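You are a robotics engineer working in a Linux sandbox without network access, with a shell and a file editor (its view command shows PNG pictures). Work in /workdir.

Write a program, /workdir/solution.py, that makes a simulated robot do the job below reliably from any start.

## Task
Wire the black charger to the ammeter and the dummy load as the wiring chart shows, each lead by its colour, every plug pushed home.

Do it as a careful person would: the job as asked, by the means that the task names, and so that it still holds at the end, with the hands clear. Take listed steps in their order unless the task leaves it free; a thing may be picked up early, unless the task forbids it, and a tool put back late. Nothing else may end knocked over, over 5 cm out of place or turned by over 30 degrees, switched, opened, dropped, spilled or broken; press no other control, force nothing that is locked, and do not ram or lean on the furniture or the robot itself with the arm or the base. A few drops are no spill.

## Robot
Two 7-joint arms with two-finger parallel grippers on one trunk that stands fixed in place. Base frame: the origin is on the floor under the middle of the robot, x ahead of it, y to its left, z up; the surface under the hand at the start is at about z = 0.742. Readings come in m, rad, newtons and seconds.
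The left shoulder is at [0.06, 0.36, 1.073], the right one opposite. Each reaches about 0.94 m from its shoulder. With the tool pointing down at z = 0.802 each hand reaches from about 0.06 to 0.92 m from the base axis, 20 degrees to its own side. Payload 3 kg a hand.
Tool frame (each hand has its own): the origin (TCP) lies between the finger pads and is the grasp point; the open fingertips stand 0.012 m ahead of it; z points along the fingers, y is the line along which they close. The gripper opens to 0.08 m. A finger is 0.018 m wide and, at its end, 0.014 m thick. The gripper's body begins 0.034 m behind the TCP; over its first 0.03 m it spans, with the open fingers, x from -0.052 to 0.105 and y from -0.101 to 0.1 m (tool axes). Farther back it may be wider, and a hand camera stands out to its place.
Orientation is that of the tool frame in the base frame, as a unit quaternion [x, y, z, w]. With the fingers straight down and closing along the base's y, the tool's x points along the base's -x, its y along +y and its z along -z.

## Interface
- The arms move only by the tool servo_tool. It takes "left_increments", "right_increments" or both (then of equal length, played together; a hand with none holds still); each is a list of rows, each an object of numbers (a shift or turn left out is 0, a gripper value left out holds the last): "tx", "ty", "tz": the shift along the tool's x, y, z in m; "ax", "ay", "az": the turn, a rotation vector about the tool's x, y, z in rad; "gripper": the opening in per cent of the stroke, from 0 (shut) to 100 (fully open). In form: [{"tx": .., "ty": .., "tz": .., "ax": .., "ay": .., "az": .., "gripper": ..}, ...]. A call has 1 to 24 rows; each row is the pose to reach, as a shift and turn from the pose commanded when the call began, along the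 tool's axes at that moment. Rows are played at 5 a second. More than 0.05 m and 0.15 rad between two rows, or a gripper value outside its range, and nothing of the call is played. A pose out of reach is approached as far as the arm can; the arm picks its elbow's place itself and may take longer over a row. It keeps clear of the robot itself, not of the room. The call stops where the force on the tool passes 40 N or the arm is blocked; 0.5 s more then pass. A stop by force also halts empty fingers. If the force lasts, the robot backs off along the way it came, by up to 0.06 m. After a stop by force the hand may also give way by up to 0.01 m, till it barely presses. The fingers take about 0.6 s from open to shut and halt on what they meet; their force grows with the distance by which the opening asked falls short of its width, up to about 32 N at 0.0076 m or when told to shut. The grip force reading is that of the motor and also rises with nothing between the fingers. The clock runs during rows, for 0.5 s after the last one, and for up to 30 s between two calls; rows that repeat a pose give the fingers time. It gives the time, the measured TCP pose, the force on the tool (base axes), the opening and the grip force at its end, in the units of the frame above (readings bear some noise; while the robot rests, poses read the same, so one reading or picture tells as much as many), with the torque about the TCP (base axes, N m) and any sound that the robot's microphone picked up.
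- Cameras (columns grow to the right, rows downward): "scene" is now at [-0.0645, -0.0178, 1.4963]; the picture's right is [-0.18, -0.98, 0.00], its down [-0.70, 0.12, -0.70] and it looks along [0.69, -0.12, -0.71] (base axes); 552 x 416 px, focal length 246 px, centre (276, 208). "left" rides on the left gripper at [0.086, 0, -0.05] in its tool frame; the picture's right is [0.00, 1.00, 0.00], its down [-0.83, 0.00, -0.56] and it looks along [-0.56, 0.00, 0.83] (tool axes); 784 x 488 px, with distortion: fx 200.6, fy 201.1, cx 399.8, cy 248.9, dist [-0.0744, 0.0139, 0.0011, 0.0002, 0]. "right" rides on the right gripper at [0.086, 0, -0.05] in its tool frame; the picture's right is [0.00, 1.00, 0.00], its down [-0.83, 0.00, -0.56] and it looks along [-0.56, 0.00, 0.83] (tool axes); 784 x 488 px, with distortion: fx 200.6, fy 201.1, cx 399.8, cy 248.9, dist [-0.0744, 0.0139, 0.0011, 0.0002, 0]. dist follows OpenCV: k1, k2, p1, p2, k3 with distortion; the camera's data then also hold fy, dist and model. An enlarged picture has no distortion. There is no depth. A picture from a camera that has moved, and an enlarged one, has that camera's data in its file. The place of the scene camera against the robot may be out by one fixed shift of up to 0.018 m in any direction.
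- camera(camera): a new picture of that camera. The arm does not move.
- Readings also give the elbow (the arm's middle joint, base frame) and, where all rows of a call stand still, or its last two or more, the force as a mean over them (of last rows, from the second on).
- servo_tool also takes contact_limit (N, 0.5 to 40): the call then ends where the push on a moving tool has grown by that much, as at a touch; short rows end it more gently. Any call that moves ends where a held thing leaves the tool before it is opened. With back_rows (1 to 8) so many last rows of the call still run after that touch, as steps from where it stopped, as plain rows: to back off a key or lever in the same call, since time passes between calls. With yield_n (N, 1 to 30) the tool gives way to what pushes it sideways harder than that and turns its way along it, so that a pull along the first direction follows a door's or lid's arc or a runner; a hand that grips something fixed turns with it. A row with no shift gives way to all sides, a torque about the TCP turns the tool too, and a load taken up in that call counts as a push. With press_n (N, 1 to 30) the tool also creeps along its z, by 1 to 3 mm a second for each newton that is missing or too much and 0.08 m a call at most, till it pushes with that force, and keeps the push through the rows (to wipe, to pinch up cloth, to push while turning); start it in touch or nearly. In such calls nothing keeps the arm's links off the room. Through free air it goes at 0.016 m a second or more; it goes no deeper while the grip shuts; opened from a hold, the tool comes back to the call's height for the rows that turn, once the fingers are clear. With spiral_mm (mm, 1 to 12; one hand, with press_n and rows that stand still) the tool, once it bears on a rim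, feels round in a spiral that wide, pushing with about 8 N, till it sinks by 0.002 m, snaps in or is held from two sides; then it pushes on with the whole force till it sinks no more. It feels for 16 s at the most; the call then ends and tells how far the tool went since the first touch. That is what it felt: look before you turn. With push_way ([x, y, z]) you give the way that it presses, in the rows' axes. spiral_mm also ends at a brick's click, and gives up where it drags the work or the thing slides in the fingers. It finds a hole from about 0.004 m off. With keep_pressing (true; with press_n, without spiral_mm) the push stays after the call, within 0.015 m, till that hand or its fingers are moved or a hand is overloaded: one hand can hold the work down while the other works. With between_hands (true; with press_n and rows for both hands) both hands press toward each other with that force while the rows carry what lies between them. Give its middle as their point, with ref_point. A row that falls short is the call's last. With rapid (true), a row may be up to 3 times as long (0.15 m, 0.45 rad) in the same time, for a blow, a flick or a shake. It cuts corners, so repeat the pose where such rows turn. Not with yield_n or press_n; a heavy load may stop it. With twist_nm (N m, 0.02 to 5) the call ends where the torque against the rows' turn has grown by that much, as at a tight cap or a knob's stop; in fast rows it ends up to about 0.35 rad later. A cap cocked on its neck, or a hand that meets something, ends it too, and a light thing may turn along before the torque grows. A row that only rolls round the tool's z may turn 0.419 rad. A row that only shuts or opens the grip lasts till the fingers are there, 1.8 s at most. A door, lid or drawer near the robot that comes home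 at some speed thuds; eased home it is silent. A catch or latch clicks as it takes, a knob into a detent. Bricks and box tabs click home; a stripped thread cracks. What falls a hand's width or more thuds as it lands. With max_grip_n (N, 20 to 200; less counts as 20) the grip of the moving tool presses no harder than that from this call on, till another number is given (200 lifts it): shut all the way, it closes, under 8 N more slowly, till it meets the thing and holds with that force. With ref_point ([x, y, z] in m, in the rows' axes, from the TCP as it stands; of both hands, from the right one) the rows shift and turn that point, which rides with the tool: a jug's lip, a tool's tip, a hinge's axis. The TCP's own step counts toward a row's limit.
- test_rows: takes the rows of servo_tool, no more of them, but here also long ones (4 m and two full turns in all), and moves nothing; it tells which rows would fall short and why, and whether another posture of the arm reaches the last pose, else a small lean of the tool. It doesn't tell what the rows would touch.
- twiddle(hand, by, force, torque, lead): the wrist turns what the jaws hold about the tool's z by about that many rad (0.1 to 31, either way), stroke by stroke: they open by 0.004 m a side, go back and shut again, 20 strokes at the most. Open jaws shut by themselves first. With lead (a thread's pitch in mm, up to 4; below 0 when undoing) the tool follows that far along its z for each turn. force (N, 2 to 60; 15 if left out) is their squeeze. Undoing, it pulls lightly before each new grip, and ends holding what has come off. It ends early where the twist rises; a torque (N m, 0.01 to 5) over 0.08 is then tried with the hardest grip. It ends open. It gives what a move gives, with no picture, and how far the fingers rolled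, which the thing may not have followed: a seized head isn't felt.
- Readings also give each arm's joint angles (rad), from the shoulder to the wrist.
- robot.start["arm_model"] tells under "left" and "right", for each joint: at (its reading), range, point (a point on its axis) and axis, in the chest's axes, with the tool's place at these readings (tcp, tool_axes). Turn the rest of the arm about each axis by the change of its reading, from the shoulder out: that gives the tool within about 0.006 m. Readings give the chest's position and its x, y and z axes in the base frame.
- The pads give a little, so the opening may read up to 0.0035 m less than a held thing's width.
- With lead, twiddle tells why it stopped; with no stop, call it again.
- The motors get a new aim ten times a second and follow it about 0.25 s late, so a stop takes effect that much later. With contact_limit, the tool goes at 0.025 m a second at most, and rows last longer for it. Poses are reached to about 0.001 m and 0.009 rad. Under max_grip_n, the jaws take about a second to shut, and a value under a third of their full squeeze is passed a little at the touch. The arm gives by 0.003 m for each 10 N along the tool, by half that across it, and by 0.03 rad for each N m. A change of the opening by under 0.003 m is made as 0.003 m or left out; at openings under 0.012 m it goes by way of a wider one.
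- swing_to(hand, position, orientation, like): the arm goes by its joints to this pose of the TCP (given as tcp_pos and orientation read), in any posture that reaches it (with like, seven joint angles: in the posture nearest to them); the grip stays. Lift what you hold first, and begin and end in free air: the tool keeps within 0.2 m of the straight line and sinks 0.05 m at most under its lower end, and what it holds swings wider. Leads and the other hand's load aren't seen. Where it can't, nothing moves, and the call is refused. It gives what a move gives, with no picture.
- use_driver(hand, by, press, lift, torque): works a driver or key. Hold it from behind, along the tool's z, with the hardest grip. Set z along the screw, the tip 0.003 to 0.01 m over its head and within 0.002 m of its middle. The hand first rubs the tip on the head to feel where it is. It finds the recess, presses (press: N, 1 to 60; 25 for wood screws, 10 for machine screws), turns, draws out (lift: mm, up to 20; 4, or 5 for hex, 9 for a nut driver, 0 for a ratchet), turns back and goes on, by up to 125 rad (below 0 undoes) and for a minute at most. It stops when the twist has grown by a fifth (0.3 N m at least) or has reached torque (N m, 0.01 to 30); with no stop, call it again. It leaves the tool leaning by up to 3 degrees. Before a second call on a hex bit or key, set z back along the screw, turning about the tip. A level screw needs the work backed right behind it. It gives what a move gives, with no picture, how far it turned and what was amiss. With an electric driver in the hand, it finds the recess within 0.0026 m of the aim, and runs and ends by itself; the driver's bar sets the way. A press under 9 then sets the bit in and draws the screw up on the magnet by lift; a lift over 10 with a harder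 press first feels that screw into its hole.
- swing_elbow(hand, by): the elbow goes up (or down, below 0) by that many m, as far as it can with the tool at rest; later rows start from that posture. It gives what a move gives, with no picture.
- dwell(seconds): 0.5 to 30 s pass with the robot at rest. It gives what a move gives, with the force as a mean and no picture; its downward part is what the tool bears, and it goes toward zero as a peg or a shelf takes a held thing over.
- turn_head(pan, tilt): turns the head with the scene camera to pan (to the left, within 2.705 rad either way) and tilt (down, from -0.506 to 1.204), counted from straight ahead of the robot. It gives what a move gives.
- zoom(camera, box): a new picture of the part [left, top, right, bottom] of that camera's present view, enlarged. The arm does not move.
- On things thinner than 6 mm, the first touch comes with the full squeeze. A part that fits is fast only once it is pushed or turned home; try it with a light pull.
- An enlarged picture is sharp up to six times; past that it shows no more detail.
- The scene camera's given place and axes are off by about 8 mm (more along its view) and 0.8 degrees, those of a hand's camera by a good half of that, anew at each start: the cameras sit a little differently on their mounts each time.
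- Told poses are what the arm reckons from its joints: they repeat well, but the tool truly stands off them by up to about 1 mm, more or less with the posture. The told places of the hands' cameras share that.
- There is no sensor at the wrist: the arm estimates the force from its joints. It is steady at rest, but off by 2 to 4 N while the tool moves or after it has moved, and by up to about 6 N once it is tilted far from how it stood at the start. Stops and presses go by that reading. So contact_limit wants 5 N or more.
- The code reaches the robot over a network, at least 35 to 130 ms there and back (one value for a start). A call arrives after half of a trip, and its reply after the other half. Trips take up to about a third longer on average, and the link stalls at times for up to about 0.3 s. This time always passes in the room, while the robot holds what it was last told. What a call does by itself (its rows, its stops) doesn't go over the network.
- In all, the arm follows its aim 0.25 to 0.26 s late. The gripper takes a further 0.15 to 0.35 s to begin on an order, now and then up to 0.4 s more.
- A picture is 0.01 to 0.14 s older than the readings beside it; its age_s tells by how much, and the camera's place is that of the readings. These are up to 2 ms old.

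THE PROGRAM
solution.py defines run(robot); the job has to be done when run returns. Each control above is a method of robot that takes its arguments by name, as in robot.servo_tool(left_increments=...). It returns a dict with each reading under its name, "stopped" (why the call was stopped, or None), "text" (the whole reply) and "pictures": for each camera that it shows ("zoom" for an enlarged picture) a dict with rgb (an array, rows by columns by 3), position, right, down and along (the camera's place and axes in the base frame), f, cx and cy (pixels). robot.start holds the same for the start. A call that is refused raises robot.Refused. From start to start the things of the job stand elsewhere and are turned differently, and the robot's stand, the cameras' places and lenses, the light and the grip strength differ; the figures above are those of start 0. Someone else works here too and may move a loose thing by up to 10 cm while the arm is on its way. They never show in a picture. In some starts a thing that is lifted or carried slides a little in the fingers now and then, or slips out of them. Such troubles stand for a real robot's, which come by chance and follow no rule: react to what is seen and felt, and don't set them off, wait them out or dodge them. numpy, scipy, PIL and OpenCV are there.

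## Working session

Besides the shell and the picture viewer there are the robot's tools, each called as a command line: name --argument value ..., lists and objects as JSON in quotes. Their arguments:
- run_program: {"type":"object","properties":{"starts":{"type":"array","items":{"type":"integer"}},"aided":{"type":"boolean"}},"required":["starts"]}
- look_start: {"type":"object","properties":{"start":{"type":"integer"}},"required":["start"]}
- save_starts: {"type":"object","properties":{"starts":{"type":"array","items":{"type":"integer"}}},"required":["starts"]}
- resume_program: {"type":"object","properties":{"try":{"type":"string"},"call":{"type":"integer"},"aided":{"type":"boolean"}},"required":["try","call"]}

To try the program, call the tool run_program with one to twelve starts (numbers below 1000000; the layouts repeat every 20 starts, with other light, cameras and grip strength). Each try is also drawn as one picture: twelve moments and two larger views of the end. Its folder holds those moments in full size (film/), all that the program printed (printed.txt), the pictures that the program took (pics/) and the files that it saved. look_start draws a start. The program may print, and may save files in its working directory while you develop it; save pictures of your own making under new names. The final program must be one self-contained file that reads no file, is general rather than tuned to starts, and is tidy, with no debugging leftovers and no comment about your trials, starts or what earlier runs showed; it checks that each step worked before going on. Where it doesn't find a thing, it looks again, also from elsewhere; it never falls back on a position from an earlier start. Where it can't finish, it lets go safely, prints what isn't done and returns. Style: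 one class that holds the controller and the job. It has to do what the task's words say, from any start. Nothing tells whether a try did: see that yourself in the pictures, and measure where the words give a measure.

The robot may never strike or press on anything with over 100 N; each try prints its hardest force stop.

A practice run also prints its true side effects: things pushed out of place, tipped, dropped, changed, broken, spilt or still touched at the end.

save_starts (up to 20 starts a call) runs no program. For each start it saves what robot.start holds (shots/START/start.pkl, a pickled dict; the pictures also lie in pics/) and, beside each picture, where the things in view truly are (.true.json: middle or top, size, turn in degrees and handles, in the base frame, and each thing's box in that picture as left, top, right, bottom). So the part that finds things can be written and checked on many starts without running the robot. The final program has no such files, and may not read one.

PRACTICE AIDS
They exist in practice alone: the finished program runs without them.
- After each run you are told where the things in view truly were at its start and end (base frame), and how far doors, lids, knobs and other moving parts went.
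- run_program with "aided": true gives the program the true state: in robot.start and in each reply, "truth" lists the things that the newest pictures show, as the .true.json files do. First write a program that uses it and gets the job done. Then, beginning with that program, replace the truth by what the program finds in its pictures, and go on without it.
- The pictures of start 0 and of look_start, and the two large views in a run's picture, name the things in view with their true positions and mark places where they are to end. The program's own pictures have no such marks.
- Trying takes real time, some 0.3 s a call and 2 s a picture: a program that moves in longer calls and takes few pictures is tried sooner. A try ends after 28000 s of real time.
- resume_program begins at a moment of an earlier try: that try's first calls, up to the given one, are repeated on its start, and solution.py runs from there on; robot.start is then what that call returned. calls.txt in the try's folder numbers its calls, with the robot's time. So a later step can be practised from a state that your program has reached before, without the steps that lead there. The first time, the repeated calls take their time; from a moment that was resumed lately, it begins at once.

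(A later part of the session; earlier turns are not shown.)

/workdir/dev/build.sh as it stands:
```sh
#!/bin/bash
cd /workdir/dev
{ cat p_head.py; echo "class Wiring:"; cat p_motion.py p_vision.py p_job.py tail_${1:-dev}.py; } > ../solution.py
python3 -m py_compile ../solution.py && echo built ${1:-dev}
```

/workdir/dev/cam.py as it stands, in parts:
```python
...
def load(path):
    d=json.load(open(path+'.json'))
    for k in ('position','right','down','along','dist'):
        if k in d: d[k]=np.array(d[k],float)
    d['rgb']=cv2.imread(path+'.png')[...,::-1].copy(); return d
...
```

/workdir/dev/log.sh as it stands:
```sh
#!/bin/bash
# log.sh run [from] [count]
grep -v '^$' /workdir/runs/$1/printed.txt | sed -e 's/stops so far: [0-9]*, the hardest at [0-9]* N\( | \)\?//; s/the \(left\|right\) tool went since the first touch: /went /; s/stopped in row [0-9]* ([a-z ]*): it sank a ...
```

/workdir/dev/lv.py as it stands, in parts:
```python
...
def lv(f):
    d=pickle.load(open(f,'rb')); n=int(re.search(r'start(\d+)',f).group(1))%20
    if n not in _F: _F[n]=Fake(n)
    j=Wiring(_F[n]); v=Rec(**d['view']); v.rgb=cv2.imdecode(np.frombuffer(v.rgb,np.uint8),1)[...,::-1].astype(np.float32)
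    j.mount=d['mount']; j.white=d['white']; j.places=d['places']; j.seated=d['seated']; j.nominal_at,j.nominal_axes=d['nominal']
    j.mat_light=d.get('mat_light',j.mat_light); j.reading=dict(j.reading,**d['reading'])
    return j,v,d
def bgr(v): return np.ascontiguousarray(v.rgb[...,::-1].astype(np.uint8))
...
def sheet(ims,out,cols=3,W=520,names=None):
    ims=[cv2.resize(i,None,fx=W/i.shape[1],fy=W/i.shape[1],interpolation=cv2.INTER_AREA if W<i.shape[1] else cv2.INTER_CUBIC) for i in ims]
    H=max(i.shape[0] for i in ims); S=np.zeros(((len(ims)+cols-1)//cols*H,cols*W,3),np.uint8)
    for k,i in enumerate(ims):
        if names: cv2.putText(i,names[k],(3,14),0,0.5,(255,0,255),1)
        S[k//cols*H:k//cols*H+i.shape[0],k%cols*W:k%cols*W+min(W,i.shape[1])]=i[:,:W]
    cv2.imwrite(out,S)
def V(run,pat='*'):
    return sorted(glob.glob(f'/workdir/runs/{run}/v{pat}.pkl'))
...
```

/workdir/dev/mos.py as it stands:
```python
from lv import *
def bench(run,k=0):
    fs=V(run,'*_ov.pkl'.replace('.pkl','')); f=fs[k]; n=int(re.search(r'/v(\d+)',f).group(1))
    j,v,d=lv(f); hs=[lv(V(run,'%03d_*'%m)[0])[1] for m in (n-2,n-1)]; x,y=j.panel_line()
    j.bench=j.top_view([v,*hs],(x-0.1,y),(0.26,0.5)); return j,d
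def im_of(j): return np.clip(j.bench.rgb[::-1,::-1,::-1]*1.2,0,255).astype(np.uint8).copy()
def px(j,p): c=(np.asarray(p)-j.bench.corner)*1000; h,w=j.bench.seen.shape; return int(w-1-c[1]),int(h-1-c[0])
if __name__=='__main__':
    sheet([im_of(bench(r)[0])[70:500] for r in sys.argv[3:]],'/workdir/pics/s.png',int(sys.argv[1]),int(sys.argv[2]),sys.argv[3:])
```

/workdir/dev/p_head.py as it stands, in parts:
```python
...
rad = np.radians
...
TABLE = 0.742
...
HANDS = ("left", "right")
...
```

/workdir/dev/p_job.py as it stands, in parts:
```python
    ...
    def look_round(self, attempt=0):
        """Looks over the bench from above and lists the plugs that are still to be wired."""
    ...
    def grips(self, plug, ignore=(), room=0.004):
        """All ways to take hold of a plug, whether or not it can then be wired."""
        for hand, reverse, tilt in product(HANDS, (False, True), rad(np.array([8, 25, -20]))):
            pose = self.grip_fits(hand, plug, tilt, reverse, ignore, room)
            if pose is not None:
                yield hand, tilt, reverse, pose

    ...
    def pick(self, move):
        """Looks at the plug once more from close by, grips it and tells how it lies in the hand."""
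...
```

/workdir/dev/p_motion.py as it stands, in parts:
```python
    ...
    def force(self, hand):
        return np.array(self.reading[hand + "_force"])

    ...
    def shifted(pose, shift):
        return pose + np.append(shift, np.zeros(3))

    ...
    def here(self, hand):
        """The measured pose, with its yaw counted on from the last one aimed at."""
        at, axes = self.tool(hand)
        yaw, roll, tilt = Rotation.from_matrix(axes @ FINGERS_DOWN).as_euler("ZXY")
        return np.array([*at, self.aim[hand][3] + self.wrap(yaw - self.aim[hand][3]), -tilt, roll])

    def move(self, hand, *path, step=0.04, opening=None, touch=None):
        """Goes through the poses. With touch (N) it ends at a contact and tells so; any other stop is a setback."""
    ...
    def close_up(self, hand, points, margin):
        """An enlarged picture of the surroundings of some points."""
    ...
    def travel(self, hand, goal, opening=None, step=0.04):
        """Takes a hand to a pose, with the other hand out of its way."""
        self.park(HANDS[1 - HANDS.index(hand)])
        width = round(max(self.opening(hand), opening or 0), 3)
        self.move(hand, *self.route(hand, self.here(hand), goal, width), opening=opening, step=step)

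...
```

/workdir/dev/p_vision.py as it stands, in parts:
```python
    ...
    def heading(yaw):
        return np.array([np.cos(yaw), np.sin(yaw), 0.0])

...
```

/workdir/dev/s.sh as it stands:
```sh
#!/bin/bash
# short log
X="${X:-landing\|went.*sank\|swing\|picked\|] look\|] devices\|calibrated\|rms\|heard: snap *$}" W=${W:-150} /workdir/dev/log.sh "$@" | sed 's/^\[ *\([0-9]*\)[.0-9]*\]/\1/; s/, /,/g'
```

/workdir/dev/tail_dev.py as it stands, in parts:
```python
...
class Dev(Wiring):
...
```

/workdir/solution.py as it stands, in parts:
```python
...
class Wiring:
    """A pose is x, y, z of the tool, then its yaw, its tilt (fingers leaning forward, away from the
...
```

```bash
cd /workdir; X='zzz' W=230 dev/s.sh 018_start14 | awk '($1>=215 && $1<=330)' | cut -c1-200; grep -o 'look.*' runs/018_start14/printed.txt | grep -o '\[(\[.*' | uniq | head; awk '$2>225 && $2<285' runs/018_start14/calls.txt | tr '\n' ';'; cd dev; python3 - <<'E'
from mos import *
ims=[im_of(bench('018_start14',k)[0])[70:500,150:850] for k in (4,5,8,9,10,11)]
sheet(ims,'/workdir/pics/s.png',2,700,['4','5','8','9','10','11'])
E
```

```text
217 look 0 r(0.439,-0.107,52|0.05 e1) r(0.476,-0.135,52|0.05 e1) y(0.536,0.030,-105|0.05 e1) y(0.492,0.043,-105|0.07 e2) g(0.432,-0.027,-100|0.04 e2) g(0.477,-0.035,-100|0.06 e2)
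224 MOVE wire yellow left ammeter c2.39 [[0.498,0.064,-106,27,0],[0.632,-0.048,-1,27,0]] v38 stuck 8s
230 landing 0.035 clutter 0.30
243 picked err [1.2 0.9] hold [ 21.664 -13.2 26.5957] w 0.0125 grip 37.3
252 hold [ 21.7 -13.2 26.6] > [ 22.8 -13.1 26.1] err [ 1.1 -0.9 -0.3] w 0.0125
256 * went [0.006,-0.0001,0.0003] | sank
260 * heard: snap
262 INSERT True [ 1.6 -0.3 -0.1] 9/-3@-3.0 8/-0@1.5 3/2@1.6
266 * stopped in row 6 (left hand): the force on the tool passed its limit at 50 N 
268 * stopped in row 3 (left hand): the force on the tool passed its limit at 46 N 
270 * stopped in row 3 (left hand): the force on the tool passed its limit at 45 N 
272 * stopped in row 3 (left hand): the force on the tool passed its limit at 63 N 
274 * heard: pop,thud | stopped in row 3 (left hand): the force on the tool passed its limit at 55 N 
276 swing [0.497,-0.386,0.012,2.532,0.005,0.995,0.511]
283 look 0 r(0.477,-0.135,52|0.05 e1) r(0.441,-0.108,51|0.10 e1) y(0.538,0.029,-108|0.12 e2) b(0.530,0.013,103|0.25 e3) g(0.478,-0.036,-100|0.07 e2) g(0.433,-0.027,-100|0.14 e2)
293 MOVE relay yellow left c0.47 [[0.541,0.039,-108,-20,0],[0.51,0.196,-66,-20,0]] v44 stuck b 8s
299 landing -0.005 clutter 0.11
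310 picked err [1.4 0.9] hold [ 10.2658 -11.6 -20.0333] w 0.0121 grip 37.0
310 * TOUCH row 15
322 * stopped in row 2 (left hand): the force on the tool passed its limit at 40 N 
324 * TOUCH row 2
[([0.709, 0.178, 0.786], -93.0)]
[([0.71, 0.179, 0.786], -93.0)]
116 225.1 s test_rows;117 230.1 s servo_tool;118 230.2 s zoom;119 233.9 s servo_tool;120 235.1 s servo_tool;121 236.1 s servo_tool;122 237.9 s servo_tool;123 240.1 s servo_tool;124 241.7 s servo_tool;125 243.1 s servo_tool;126 252.2 s servo_tool;127 252.3 s zoom;128 254.5 s servo_tool;129 256.1 s servo_tool;130 259.8 s servo_tool;131 260.8 s servo_tool;132 261.8 s servo_tool;133 262.8 s servo_tool;134 264.2 s servo_tool;135 266.0 s servo_tool;136 268.7 s servo_tool;137 270.5 s servo_tool;138 272.1 s servo_tool;139 274.1 s servo_tool;140 275.2 s servo_tool;141 276.8 s servo_tool;142 281.0 s swing_to;143 283.6 s servo_tool;144 283.7 s zoom;145 284.0 s zoom;146 284.1 s zoom;147 284.2 s camera;
```

View /workdir/pics/s.png

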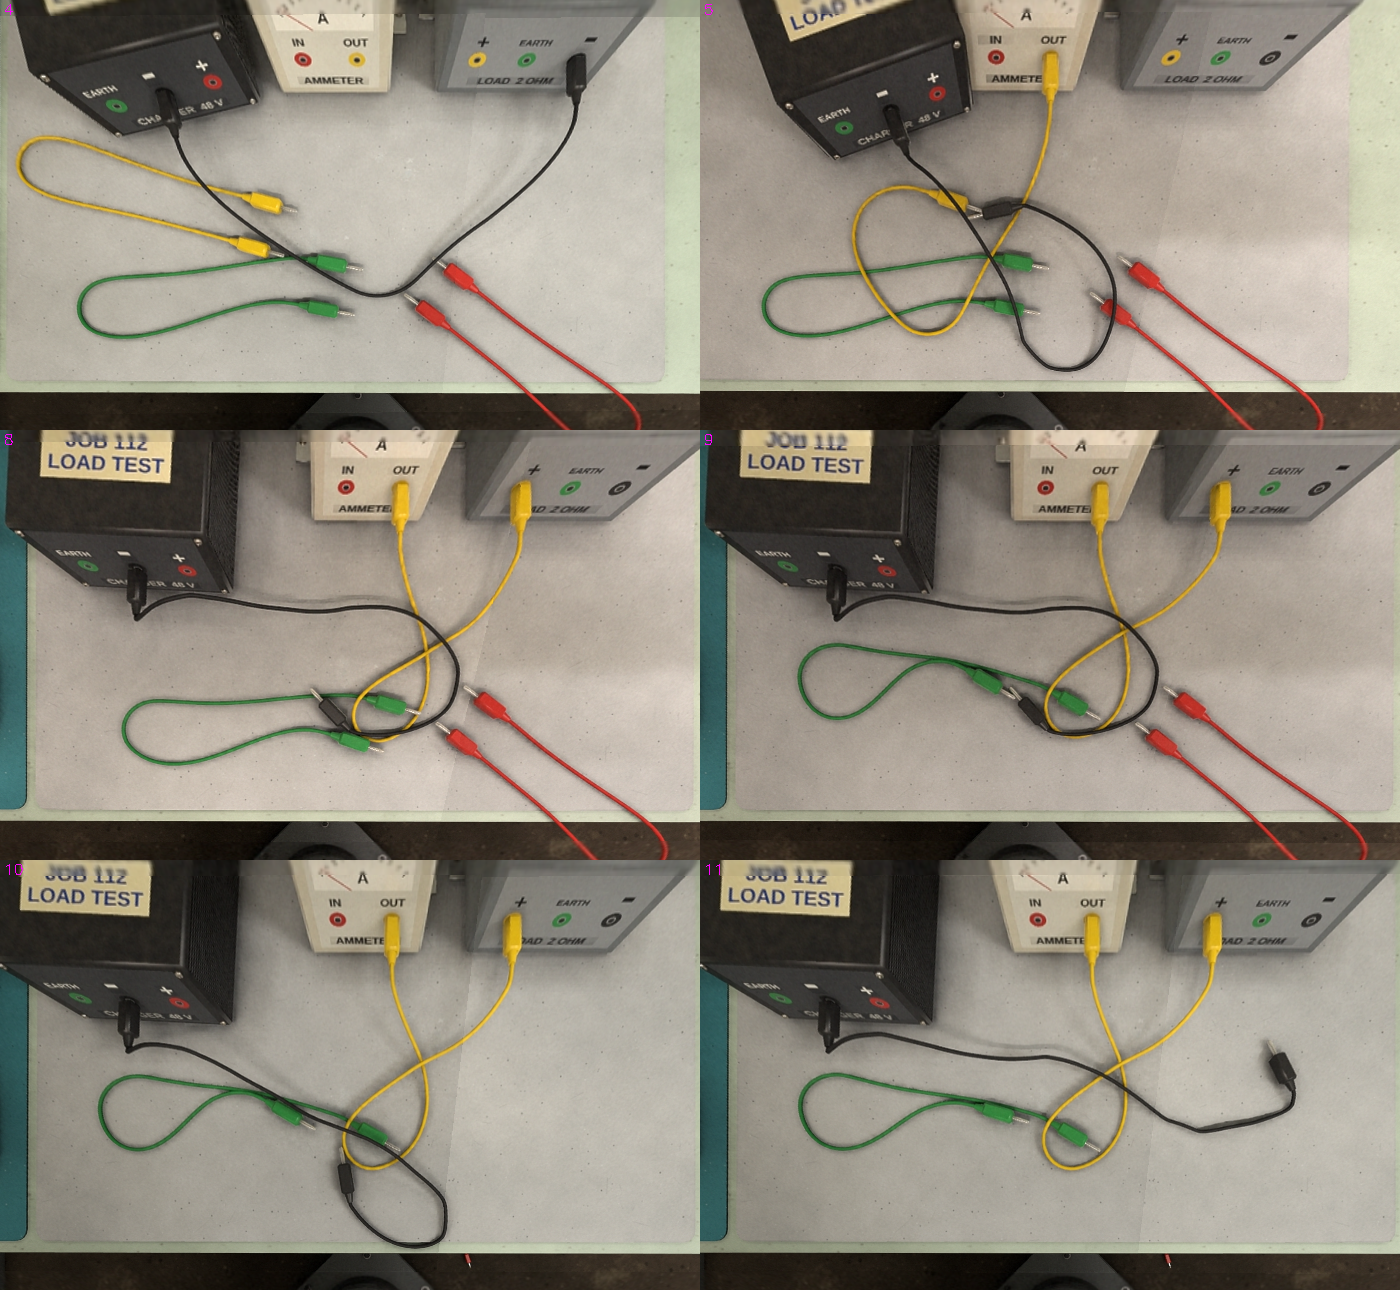

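```bash
cd /workdir; cat dev/tail_exp.py; cat > dev/tail_exp.py <<'E'


def run(robot):
    j = Wiring.__new__(Wiring); j.robot = robot; j.reading = robot.start
    for c in ('scene', 'left', 'right'):
        r = robot.camera(camera=c); cv2.imwrite('x_%s.png' % c, np.asarray(r['pictures'][c]['rgb'])[..., ::-1])
    j.aim = {h: np.zeros(6) for h in HANDS}
    print(j.here('left'), j.here('right'))
    j.move('right', np.array([0.40, -0.42, 0.95, rad(70), rad(40), 0]), np.array([0.50, -0.30, 0.84, rad(90), rad(35), 0]))
    r = robot.zoom(camera='right', box=[250, 120, 550, 340]); cv2.imwrite('x_side.png', np.asarray(r['pictures']['zoom']['rgb'])[..., ::-1])
    r = robot.camera(camera='right'); cv2.imwrite('x_side2.png', np.asarray(r['pictures']['right']['rgb'])[..., ::-1])
E
dev/build.sh exp
```

```text
np.set_printoptions(precision=1, suppress=True, linewidth=220)
def run(robot):
    hand='right'; R=[robot.start]
    def tool(): return np.array(R[0][hand+'_tcp_pos']), Rotation.from_quat(R[0][hand+'_orientation']).as_matrix()
    p0,ax=tool(); way=np.array([np.cos(0.067),np.sin(0.067),0]); w=ax.T@way; F=Rotation.from_euler('Z',0.067).as_matrix()
    def do(tag,rows,**k):
        R[0]=r=robot.servo_tool(**{hand+'_increments':rows},**k)
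        print(tag,'%.1f'%r['time_s'],F.T@(tool()[0]-p0)*1000,F.T@r[hand+'_force'],np.degrees(F.T@Rotation.from_matrix(tool()[1]@ax.T).as_rotvec()),'SNAP' if 'snap' in r['text'] else '',(r['stopped'] or '')[:20])
        return 'snap' in r['text']
    do('rest',[{}]*2); f0=F.T@R[0][hand+'_force']
    do('spiral',[{}]*5,press_n=10,push_way=w.tolist(),spiral_mm=4)
    for k in range(14):
        f=F.T@R[0][hand+'_force']-f0
        d=np.array([0.001,-0.0005+f[1]/5000,0.0001+f[2]/5000])
        if do('step',[dict(zip(('tx','ty','tz'),map(float,ax.T@F@d)))]*2): break
    do('ease',[{}]*8,press_n=2,push_way=w.tolist())
    print('\n'*3000+'end')
built exp
```

resume_program --try "018_start14" --call 134

```text
start 14: the program ran to its end; ended at 270 s after 6 calls; force stops 0; side effects: wr black lead is still touched; picture: runs/019_start14/film.png
truly, at the start (base frame, m): red test lead middle [0.362, -0.248, 0.739]; red banana plug middle [0.434, -0.116, 0.748], turned -135.0 degrees; red banana plug middle [0.47, -0.144, 0.748], turned 158.0 degrees; black test lead middle [0.518, -0.214, 0.744]; black banana plug middle [0.549, -0.067, 0.748], turned -110.0 degrees; black banana plug middle [0.592, -0.083, 0.748], turned -112.0 degrees; yellow test lead middle [0.558, 0.189, 0.744]; yellow banana plug middle [0.495, 0.052, 0.748], turned -126.0 degrees; yellow banana plug middle [0.539, 0.04, 0.748], turned -106.0 degrees; green test lead middle [0.448, 0.125, 0.744]; green banana plug middle [0.434, -0.017, 0.748], turned -100.0 degrees; green banana plug middle [0.479, -0.026, 0.748], turned -85.0 degrees; brown return box left side middle [0.526, -0.449, 0.741], turned to 0.0 degrees (shut 90.0, open 0.0); brown return box left back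 ear middle [0.593, -0.449, 0.741], turned to 0.0 degrees (shut 90.0, open 0.0); brown return box left front ear middle [0.457, -0.449, 0.741], turned to -0.0 degrees (shut 90.0, open 0.0); brown return box left lid wing middle [0.659, -0.46, 0.741], turned to 0.0 degrees (shut 90.0, open 0.0)
truly, at the end (base frame, m): red test lead middle [0.362, -0.248, 0.739]; red banana plug middle [0.433, -0.117, 0.748], turned -47.0 degrees; red banana plug middle [0.47, -0.145, 0.748], turned 144.0 degrees; black test lead middle [0.586, -0.081, 0.796]; black banana plug middle [0.612, 0.119, 0.784], turned 93.0 degrees; black banana plug middle [0.644, -0.244, 0.784], turned -94.0 degrees; yellow test lead middle [0.503, 0.063, 0.754]; yellow banana plug middle [0.643, -0.049, 0.784], turned 100.0 degrees; yellow banana plug middle [0.54, 0.039, 0.748], turned -180.0 degrees; green test lead middle [0.448, 0.125, 0.744]; green banana plug middle [0.434, -0.017, 0.748], turned -106.0 degrees; green banana plug middle [0.479, -0.026, 0.748], turned -98.0 degrees; brown return box left side middle [0.526, -0.449, 0.741], turned to 0.0 degrees (shut 90.0, open 0.0); brown return box left front ear middle [0.457, -0.449, 0.741], turned to -0.0 degrees (shut 90.0, open 0.0); tested charger middle [0.747, 0.153, 0.786], turned -76.0 degrees; brown return box left lid wing middle [0.659, -0.46, 0.741], turned to 0.0 degrees (shut 90.0, open 0.0)
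truly, parts that move: brown return box left side turns from 90 (shut) to 0 (open) degrees: 0 at the start, 0 to 0 on the way, 0 at the end; brown return box left back ear turns from 90 (shut) to 0 (open) degrees: 0 at the start, 0 to 0 on the way, 0 at the end; brown return box left front ear turns from 90 (shut) to 0 (open) degrees: -0 at the start, -0 to -0 on the way, -0 at the end; brown return box left lid wing turns from 90 (shut) to 0 (open) degrees: 0 at the start, 0 to 0 on the way, 0 at the end; brown return box inner wall turns from 90 (shut) to 0 (open) degrees: 0 at the start, 0 to 0 on the way, 0 at the end; brown return box wall top turns from 90 (shut) to 0 (open) degrees: -0 at the start, -0 to -0 on the way, -0 at the end; brown return box front wall turns from 90 (shut) to 0 (open) degrees: -0 at the start, -0 to -0 on the way, -0 at the end
[ 0.6333     -0.0483      0.7967     -0.0071575   0.43561811 -0.00456344] [ 0.3586     -0.5194      1.0506     -0.00400799  0.00400799 -0.00399196]
```

```bash
cd /workdir/dev; python3 - <<'E'
from lv import *
r='/workdir/runs/019_start14/'
ims=[cv2.imread(r+n) for n in ('x_side.png','x_side2.png','x_left.png')]
ims=[np.ascontiguousarray(i[::-1,::-1]) for i in ims]+[np.ascontiguousarray(bgr(lv(V('018_start14','%03d_*'%n)[0])[1])[::-1,::-1]) for n in (39,)]
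sheet(ims,'/workdir/pics/s.png',2,760)
E
```

```text
(no output)
```

View /workdir/pics/s.png

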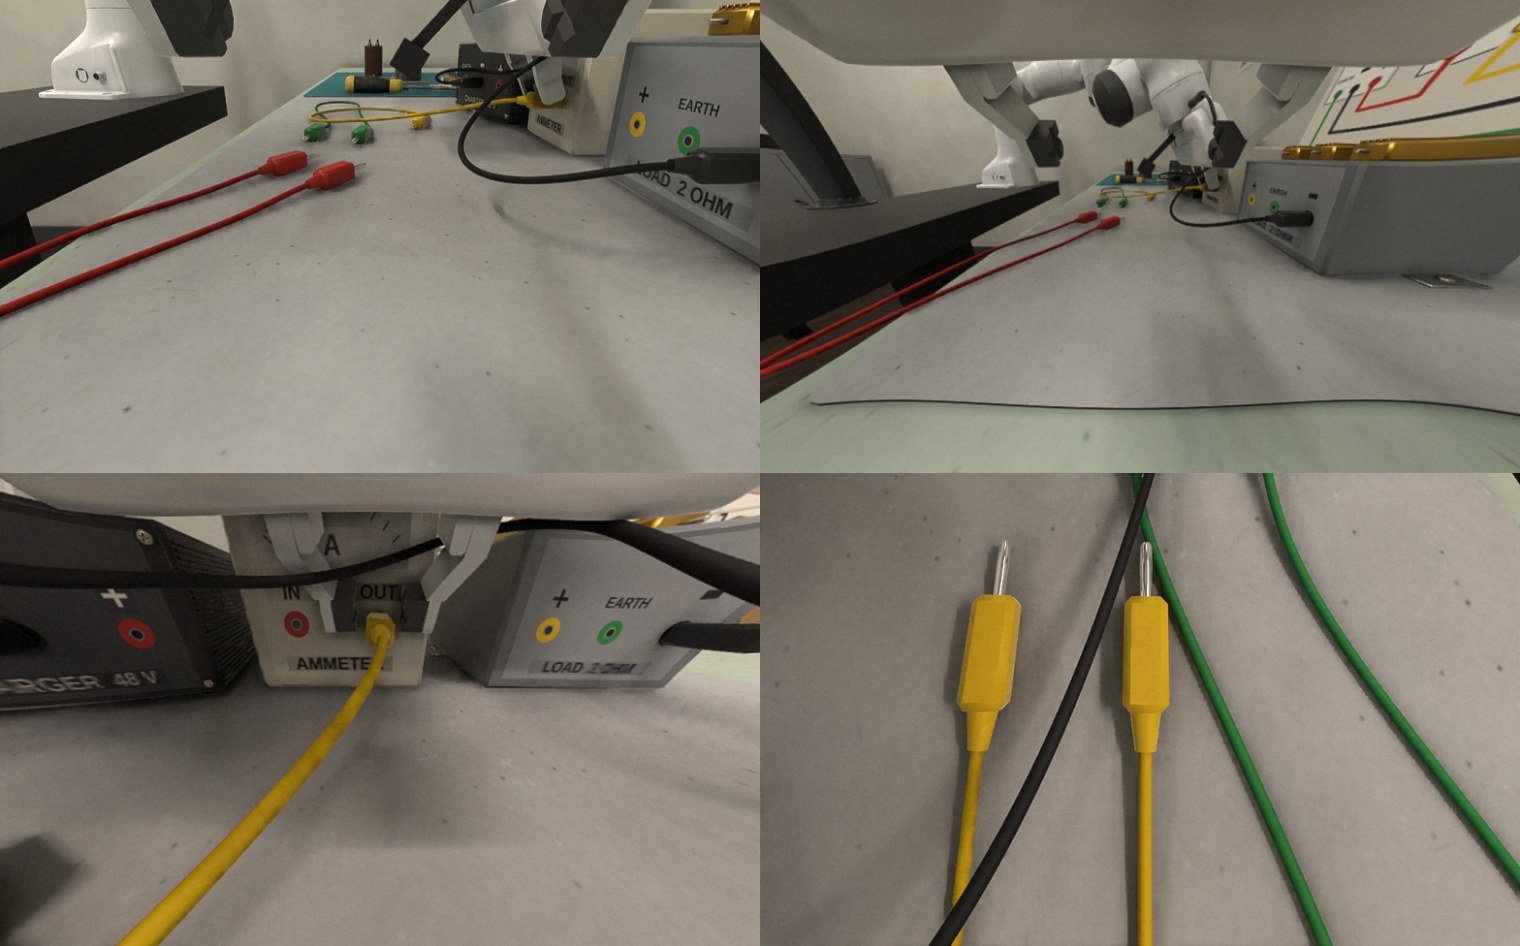

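```bash
cd /workdir/dev; python3 - <<'E'
from mos import *
ims=[im_of(bench('018_start16',k)[0])[70:450,150:750] for k in (0,1,4)]
ims+=[np.ascontiguousarray(bgr(lv(V('018_start16','%03d_*'%n)[0])[1])[::-1,::-1]) for n in (10,11,12)]
sheet(ims,'/workdir/pics/s.png',2,760,['0','1','4','cal','cal','cal'])
E
```

```text
(no output)
```

View /workdir/pics/s.png

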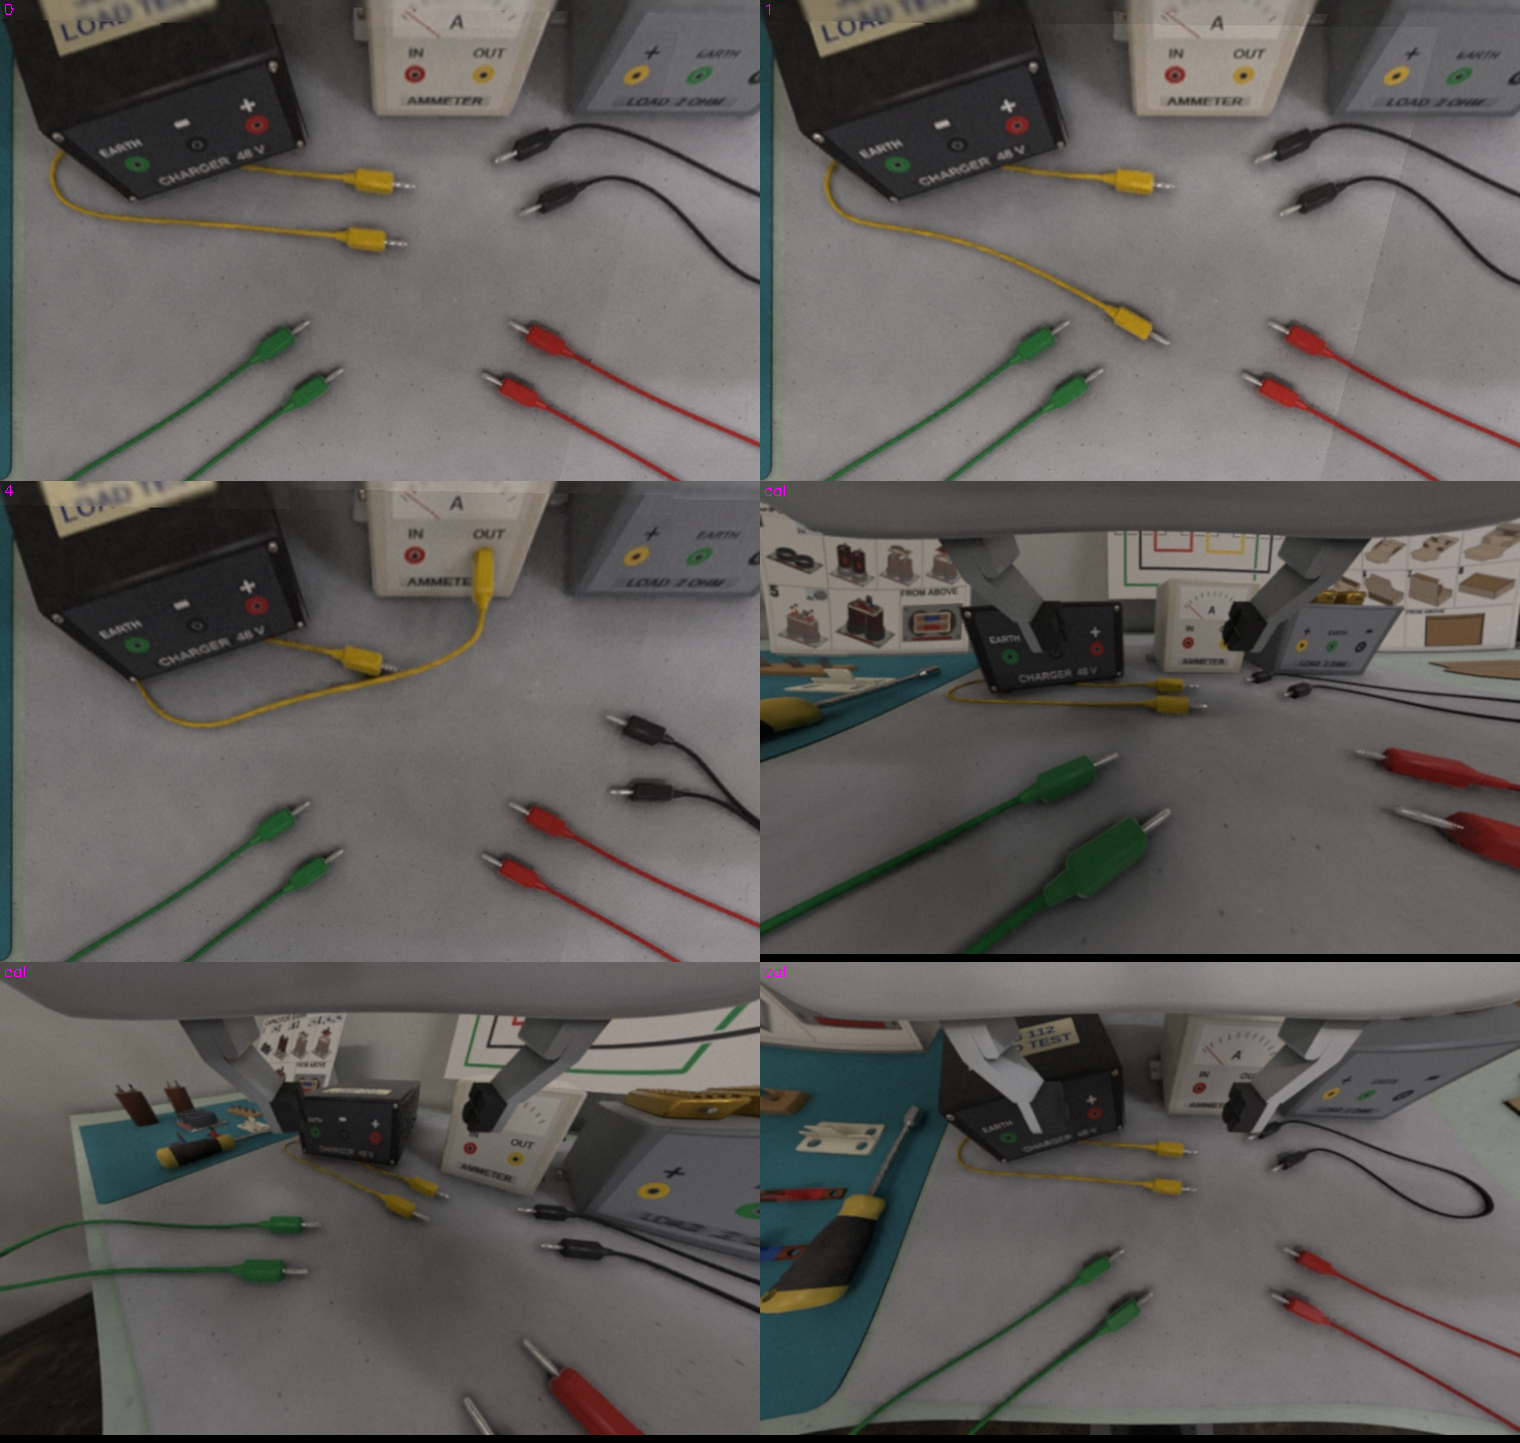

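```bash
cd /workdir; cat dev/build.sh; cat >> dev/tail_dev.py <<'E'

def resumed(robot, run, n):
    import glob, re
    d = pickle.load(open(glob.glob('/workdir/runs/%s/v%03d_*.pkl' % (run, n))[0], 'rb'))
    first = pickle.load(open('/workdir/shots/%d/start.pkl' % (int(re.search(r'start(\d+)', run).group(1)) % 20), 'rb'))
    now = robot.start
    class P:
        Refused = robot.Refused; start = dict(first, pictures={h: robot.camera(camera=h)['pictures'][h] for h in HANDS})
        def __getattr__(s, n): return getattr(robot, n)
    j = Dev(P()); j.reading = dict(first, **now)
    j.mount, j.white, j.mat_light, j.places, j.seated = d['mount'], d['white'], d['mat_light'], d['places'], d['seated']
    j.nominal_at, j.nominal_axes = d['nominal']
    for h in HANDS: j.aim[h] = np.zeros(6); j.aim[h] = j.here(h)
    return j

def guarded(f):
    def run(robot):
        try: f(robot)
        except Exception: print('\n'.join(l for l in traceback.format_exc().split('\n') if '^' not in l and '~~' not in l))
        print('\n' * 3000 + 'end')
    return run
E
cat > dev/build.sh <<'E'
#!/bin/bash
cd /workdir/dev; k=${1:-dev}
{ cat p_head.py; echo 'class Wiring:'; cat p_motion.py p_vision.py p_job.py; if [ $k = exp ]; then cat tail_dev.py; fi; cat tail_$k.py; } > /workdir/solution.py; echo built $k
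E
awk '$2>118 && $2<135' runs/018_start16/calls.txt | tr '\n' ';'; head -c 3000 runs/018_start16/solution.py | tail -n 12; python3 - <<'E'
import json,glob
for f in sorted(glob.glob('/workdir/shots/16/pics/*.true.json'))[:3]:
    d=json.load(open(f)); d=d if isinstance(d,list) else d.get('things',d)
    for t in d:
        if 'charger' in t['name'] and 'tested' in t['name']: print(f,t)
E
```

```text
#!/bin/bash
cd /workdir/dev
{ cat p_head.py; echo "class Wiring:"; cat p_motion.py p_vision.py p_job.py tail_${1:-dev}.py; } > ../solution.py
python3 -m py_compile ../solution.py && echo built ${1:-dev}
59 118.6 s servo_tool;60 120.2 s servo_tool;61 123.4 s servo_tool;62 123.5 s zoom;63 123.8 s zoom;64 123.9 s zoom;65 124.1 s camera;66 132.4 s servo_tool;67 132.5 s test_rows;        self.reading = robot.start
        self.troubles = (Setback, robot.Refused)
        self.mount = {hand: np.zeros(6) for hand in HANDS}
        self.white = {hand: np.ones(3, np.float32) for hand in HANDS}
        self.mat_light = dict.fromkeys(HANDS, 150.0)
        self.nominal_at, self.nominal_axes, self.aim = {}, {}, {}
        for hand in HANDS:
            at, axes = self.tool(hand)
            view = self.view_of(hand, robot.start["pictures"][hand])
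            self.nominal_at[hand] = axes.T @ (view.told_at - at)
            self.nominal_axes[hand] = axes.T @ view.told_axes
      /workdir/shots/16/pics/000_left.true.json {'name': 'tested charger', 'centre': [0.776, 0.192, 0.786], 'size': [0.15, 0.255, 0.089], 'yaw': -72.0, 'tilt': 0, 'foot_top_z': [0.742, 0.831], 'box': [342, 217, 456, 343]}
/workdir/shots/16/pics/000_right.true.json {'name': 'tested charger', 'centre': [0.776, 0.192, 0.786], 'size': [0.15, 0.255, 0.089], 'yaw': -72.0, 'tilt': 0, 'foot_top_z': [0.742, 0.831], 'box': [520, 232, 615, 334]}
/workdir/shots/16/pics/000_scene.true.json {'name': 'tested charger', 'centre': [0.776, 0.192, 0.786], 'size': [0.15, 0.255, 0.089], 'yaw': -72.0, 'tilt': 0, 'foot_top_z': [0.742, 0.831], 'box': [233, 144, 274, 194]}
```

```bash
cd /workdir; cat > dev/tail_exp.py <<'E'


@guarded
def run(robot):
    j = resumed(robot, '018_start16', 28)
    def truth():
        T = robot.camera(camera='scene').get('truth', []) + robot.camera(camera='right').get('truth', [])
        return sorted({(t['name'][:8], tuple(t['centre']), t['yaw'], t['tilt']) for t in T if t['name'] in ('tested charger', 'yellow banana plug')})
    def shot(name, hand, p, m): cv2.imwrite(name + '.png', j.close_up(hand, p, m).rgb[::-1, ::-1, ::-1].astype(np.uint8))
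    j.look_round()
    plug = min((p for p in j.loose if p.colour == 'yellow'), key=lambda p: p.at[0])
    c = j.places['charger']; foot = c[:3] + 0.06 * j.heading(c[3] + np.pi / 2); foot[2] = TABLE
    j.travel('left', np.array([0.50, 0.22, TABLE + 0.045, rad(0), rad(45), 0]))
    shot('x_feet', 'left', foot - [0, 0.05, 0], 0.06)
    hand, tilt, reverse, pose = next(g for g in j.grips(plug) if g[0] == 'left')
    j.pick(Rec(plug=plug, hand=hand, tilt=tilt, reverse=reverse, path=[pose]))
    j.move('right', np.array([0.50, -0.22, TABLE + 0.12, rad(70), rad(25), 0]))
    f0 = j.force(hand); print(truth())
    for k in range(30):
        now = j.here(hand); way = np.array([0.44, -0.12, TABLE + 0.03]) - now[:3]
        if np.linalg.norm(way) < 0.01: break
        j.move(hand, j.shifted(now, way / np.linalg.norm(way) * (0.02 if np.linalg.norm(j.force(hand) - f0) < 4 else 0.005)), step=0.005, touch=10)
        print(j.here(hand)[:3], (j.force(hand) - f0).round(1), truth())
        if np.linalg.norm(j.force(hand) - f0) > 20: break
    shot('x_end', 'right', foot - [0, 0.05, 0], 0.08)
E
dev/build.sh exp
```

```text
built exp
```

resume_program --try "018_start16" --call 65 --aided true

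```text
start 16: the program ran to its end; ended at 197 s after 81 calls; force stops 0; side effects: wr yellow lead a is still touched; picture: runs/020_start16/film.png
truly, at the start (base frame, m): red test lead middle [0.438, -0.224, 0.743]; red banana plug middle [0.486, -0.081, 0.748], turned -166.0 degrees; red banana plug middle [0.526, -0.102, 0.748], turned -168.0 degrees; black test lead middle [0.636, -0.234, 0.744]; black banana plug middle [0.636, -0.111, 0.748], turned -62.0 degrees; black banana plug middle [0.677, -0.091, 0.748], turned -71.0 degrees; yellow test lead middle [0.645, 0.176, 0.744]; yellow banana plug middle [0.603, 0.031, 0.748], turned -97.0 degrees; yellow banana plug middle [0.649, 0.025, 0.748], turned -98.0 degrees; green test lead middle [0.419, 0.211, 0.741]; green banana plug middle [0.486, 0.076, 0.748], turned -48.0 degrees; green banana plug middle [0.523, 0.103, 0.748], turned 19.0 degrees; tested charger middle [0.776, 0.192, 0.786], turned -72.0 degrees; nut spinner middle [0.599, 0.362, 0.757], turned 0.0 degrees; blue bus bar middle [0.529, 0.455, 0.755], turned 93.0 degrees; red bus bar middle [0.594, 0.455, 0.755], turned -87.0 degrees
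truly, at the end (base frame, m): red test lead middle [0.438, -0.224, 0.743]; red banana plug middle [0.486, -0.081, 0.748], turned -166.0 degrees; red banana plug middle [0.526, -0.102, 0.748], turned -168.0 degrees; black test lead middle [0.52, -0.314, 0.744]; black banana plug middle [0.548, -0.184, 0.748], turned -117.0 degrees; black banana plug middle [0.598, -0.179, 0.748], turned -41.0 degrees; yellow test lead middle [0.581, 0.09, 0.75]; yellow banana plug middle [0.442, -0.119, 0.761], turned 31.0 degrees; yellow banana plug middle [0.66, 0.073, 0.75], turned -95.0 degrees; green test lead middle [0.419, 0.211, 0.741]; green banana plug middle [0.486, 0.076, 0.748], turned -48.0 degrees; green banana plug middle [0.523, 0.103, 0.748], turned 19.0 degrees; brown return box left front ear middle [0.507, -0.449, 0.741], turned to -0.0 degrees (shut 90.0, open 0.0); brown return box left side middle [0.576, -0.449, 0.741], turned to 0.0 degrees (shut 90.0, open 0.0); brown return box left back ear middle [0.643, -0.449, 0.741], turned to 0.0 degrees (shut 90.0, open 0.0); brown return box left lid wing middle [0.709, -0.459, 0.741], turned to 0.0 degrees (shut 90.0, open 0.0)
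truly, parts that move: brown return box left front ear turns from 90 (shut) to 0 (open) degrees: -0 at the start, -0 to -0 on the way, -0 at the end; brown return box left side turns from 90 (shut) to 0 (open) degrees: 0 at the start, 0 to 0 on the way, 0 at the end; brown return box left back ear turns from 90 (shut) to 0 (open) degrees: 0 at the start, 0 to 0 on the way, 0 at the end; brown return box inner wall turns from 90 (shut) to 0 (open) degrees: 0 at the start, 0 to 0 on the way, 0 at the end; brown return box wall top turns from 90 (shut) to 0 (open) degrees: -0 at the start, -0 to -0 on the way, -0 at the end; brown return box front wall turns from 90 (shut) to 0 (open) degrees: -0 at the start, -0 to -0 on the way, -0 at the end; brown return box left lid wing turns from 90 (shut) to 0 (open) degrees: 0 at the start, 0 to 0 on the way, 0 at the end





















































































































































































































































































































































































































































































































































































































































































































































































































































































































































































































































































































































































































































































































































































































































































































































































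










































































































































































































































































































































































































































































































































































































































































































































































































































































































































































































end
```

```bash
cd /workdir; X=zzz W=220 dev/log.sh 020_start16 | tail -n 22; tail -n 5 runs/020_start16/calls.txt; cd dev; python3 - <<'E'
from lv import *
r='/workdir/runs/020_start16/'
sheet([np.clip((cv2.imread(r+n)/255.)**0.6*255,0,255).astype(np.uint8) for n in ('x_feet.png','x_end.png')],'/workdir/pics/s.png',2,780)
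E
```

```text
[ 160.6] picked err [1.1 0.4] hold [ 16.8696 -10.9 7.9642] w 0.0122 grip 33.9
[('tested c', (0.776, 0.192, 0.786), -72, 0), ('yellow b', (0.562, 0.069, 0.754), -57, 90), ('yellow b', (0.649, 0.025, 0.748), -101, 90)]
[0.5548 0.0573 0.766 ] [0.8 1.2 0. ] [('tested c', (0.776, 0.192, 0.786), -72, 0), ('yellow b', (0.552, 0.052, 0.755), -57, 90), ('yellow b', (0.552, 0.052, 0.755), -56, 90), ('yellow b', (0.649, 0.025, 0.748), -100, 90)
[0.5435 0.04 0.7664] [1.6 1.3 0.5] [('tested c', (0.776, 0.192, 0.786), -72, 0), ('yellow b', (0.541, 0.035, 0.755), -55, 90), ('yellow b', (0.541, 0.035, 0.755), -53, 90), ('yellow b', (0.649, 0.025, 0.748), -82, 90)]
[0.5334 0.0236 0.7664] [1.7 1.3 0.2] [('tested c', (0.776, 0.192, 0.786), -72, 0), ('yellow b', (0.53, 0.019, 0.756), -59, 90), ('yellow b', (0.649, 0.025, 0.748), -47, 90)]
[0.522 0.0069 0.7672] [0.9 1. 0. ] [('tested c', (0.776, 0.192, 0.786), -72, 0), ('yellow b', (0.519, 0.002, 0.756), -57, 90), ('yellow b', (0.649, 0.025, 0.748), -83, 90), ('yellow b', (0.649, 0.025, 0.748), -82, 90)]
[ 0.511 -0.0097 0.7678] [0.8 2.2 0.2] [('tested c', (0.776, 0.192, 0.786), -72, 0), ('yellow b', (0.508, -0.015, 0.757), -60, 90), ('yellow b', (0.508, -0.015, 0.757), -59, 90), ('yellow b', (0.649, 0.025, 0.748), -140, 
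[ 0.5003 -0.0265 0.7686] [1.1 1. 0.2] [('yellow b', (0.497, -0.032, 0.758), -66, 90), ('yellow b', (0.497, -0.032, 0.758), -65, 90), ('yellow b', (0.649, 0.025, 0.748), -118, 90)]
[ 0.4896 -0.0436 0.7692] [1.7 1.5 0.1] [('yellow b', (0.487, -0.049, 0.758), -57, 90), ('yellow b', (0.649, 0.026, 0.748), -109, 90)]
[ 0.4787 -0.0606 0.7695] [1. 1.2 0.8] [('yellow b', (0.476, -0.066, 0.759), -60, 90), ('yellow b', (0.649, 0.028, 0.748), -108, 90)]
[ 0.4689 -0.0759 0.7707] [ 3. 4.2 -0.3] [('yellow b', (0.466, -0.081, 0.76), -8, 90), ('yellow b', (0.652, 0.04, 0.748), -111, 90)]
[ 0.4659 -0.0798 0.7702] [4. 5.1 0.2] [('yellow b', (0.463, -0.085, 0.759), 14, 90), ('yellow b', (0.653, 0.043, 0.748), -109, 90)]
[ 0.4634 -0.0837 0.7707] [ 4.5 5.6 -0.8] [('yellow b', (0.461, -0.089, 0.76), 26, 90), ('yellow b', (0.461, -0.089, 0.76), 27, 90), ('yellow b', (0.654, 0.046, 0.748), -108, 90)]
[ 0.461 -0.0877 0.7709] [4.7 6.3 0.1] [('yellow b', (0.458, -0.093, 0.76), 34, 90), ('yellow b', (0.458, -0.093, 0.76), 35, 90), ('yellow b', (0.656, 0.049, 0.748), -101, 91)]
[ 0.4583 -0.0918 0.7702] [4.4 6.3 0.4] [('yellow b', (0.455, -0.097, 0.759), 30, 90), ('yellow b', (0.657, 0.053, 0.748), -99, 91)]
[ 0.4562 -0.0955 0.7707] [4.9 7.6 0.7] [('yellow b', (0.453, -0.101, 0.76), 33, 90), ('yellow b', (0.658, 0.055, 0.749), -99, 92)]
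[ 0.4546 -0.0984 0.7716] [6.2 9.9 0.5] [('yellow b', (0.451, -0.104, 0.761), 33, 90), ('yellow b', (0.451, -0.104, 0.761), 35, 90), ('yellow b', (0.659, 0.059, 0.749), -97, 93)]
[ 0.45 -0.1038 0.7721] [5. 6.9 0.7] [('yellow b', (0.447, -0.109, 0.761), 34, 90), ('yellow b', (0.66, 0.066, 0.749), -96, 94)]
[ 0.4483 -0.1072 0.7713] [6.8 8.7 0.6] [('yellow b', (0.445, -0.112, 0.76), 39, 90), ('yellow b', (0.445, -0.112, 0.76), 40, 90), ('yellow b', (0.66, 0.067, 0.749), -96, 94)]
[ 0.4467 -0.1098 0.7715] [ 7.9 11.8 0.2] [('yellow b', (0.444, -0.115, 0.76), 44, 90), ('yellow b', (0.444, -0.115, 0.76), 46, 90), ('yellow b', (0.66, 0.068, 0.75), -95, 94), ('yellow b', (0.66, 0.068, 0.75), -95, 95)]
[ 0.4446 -0.114 0.772 ] [10.7 11.4 0.4] [('yellow b', (0.442, -0.119, 0.761), 32, 89), ('yellow b', (0.442, -0.119, 0.761), 35, 90), ('yellow b', (0.66, 0.072, 0.75), -94, 95), ('yellow b', (0.66, 0.073, 0.75), -94, 95)]
end
142 195.2 s camera
143 196.2 s servo_tool
144 196.4 s camera
145 196.5 s camera
146 196.7 s zoom
```

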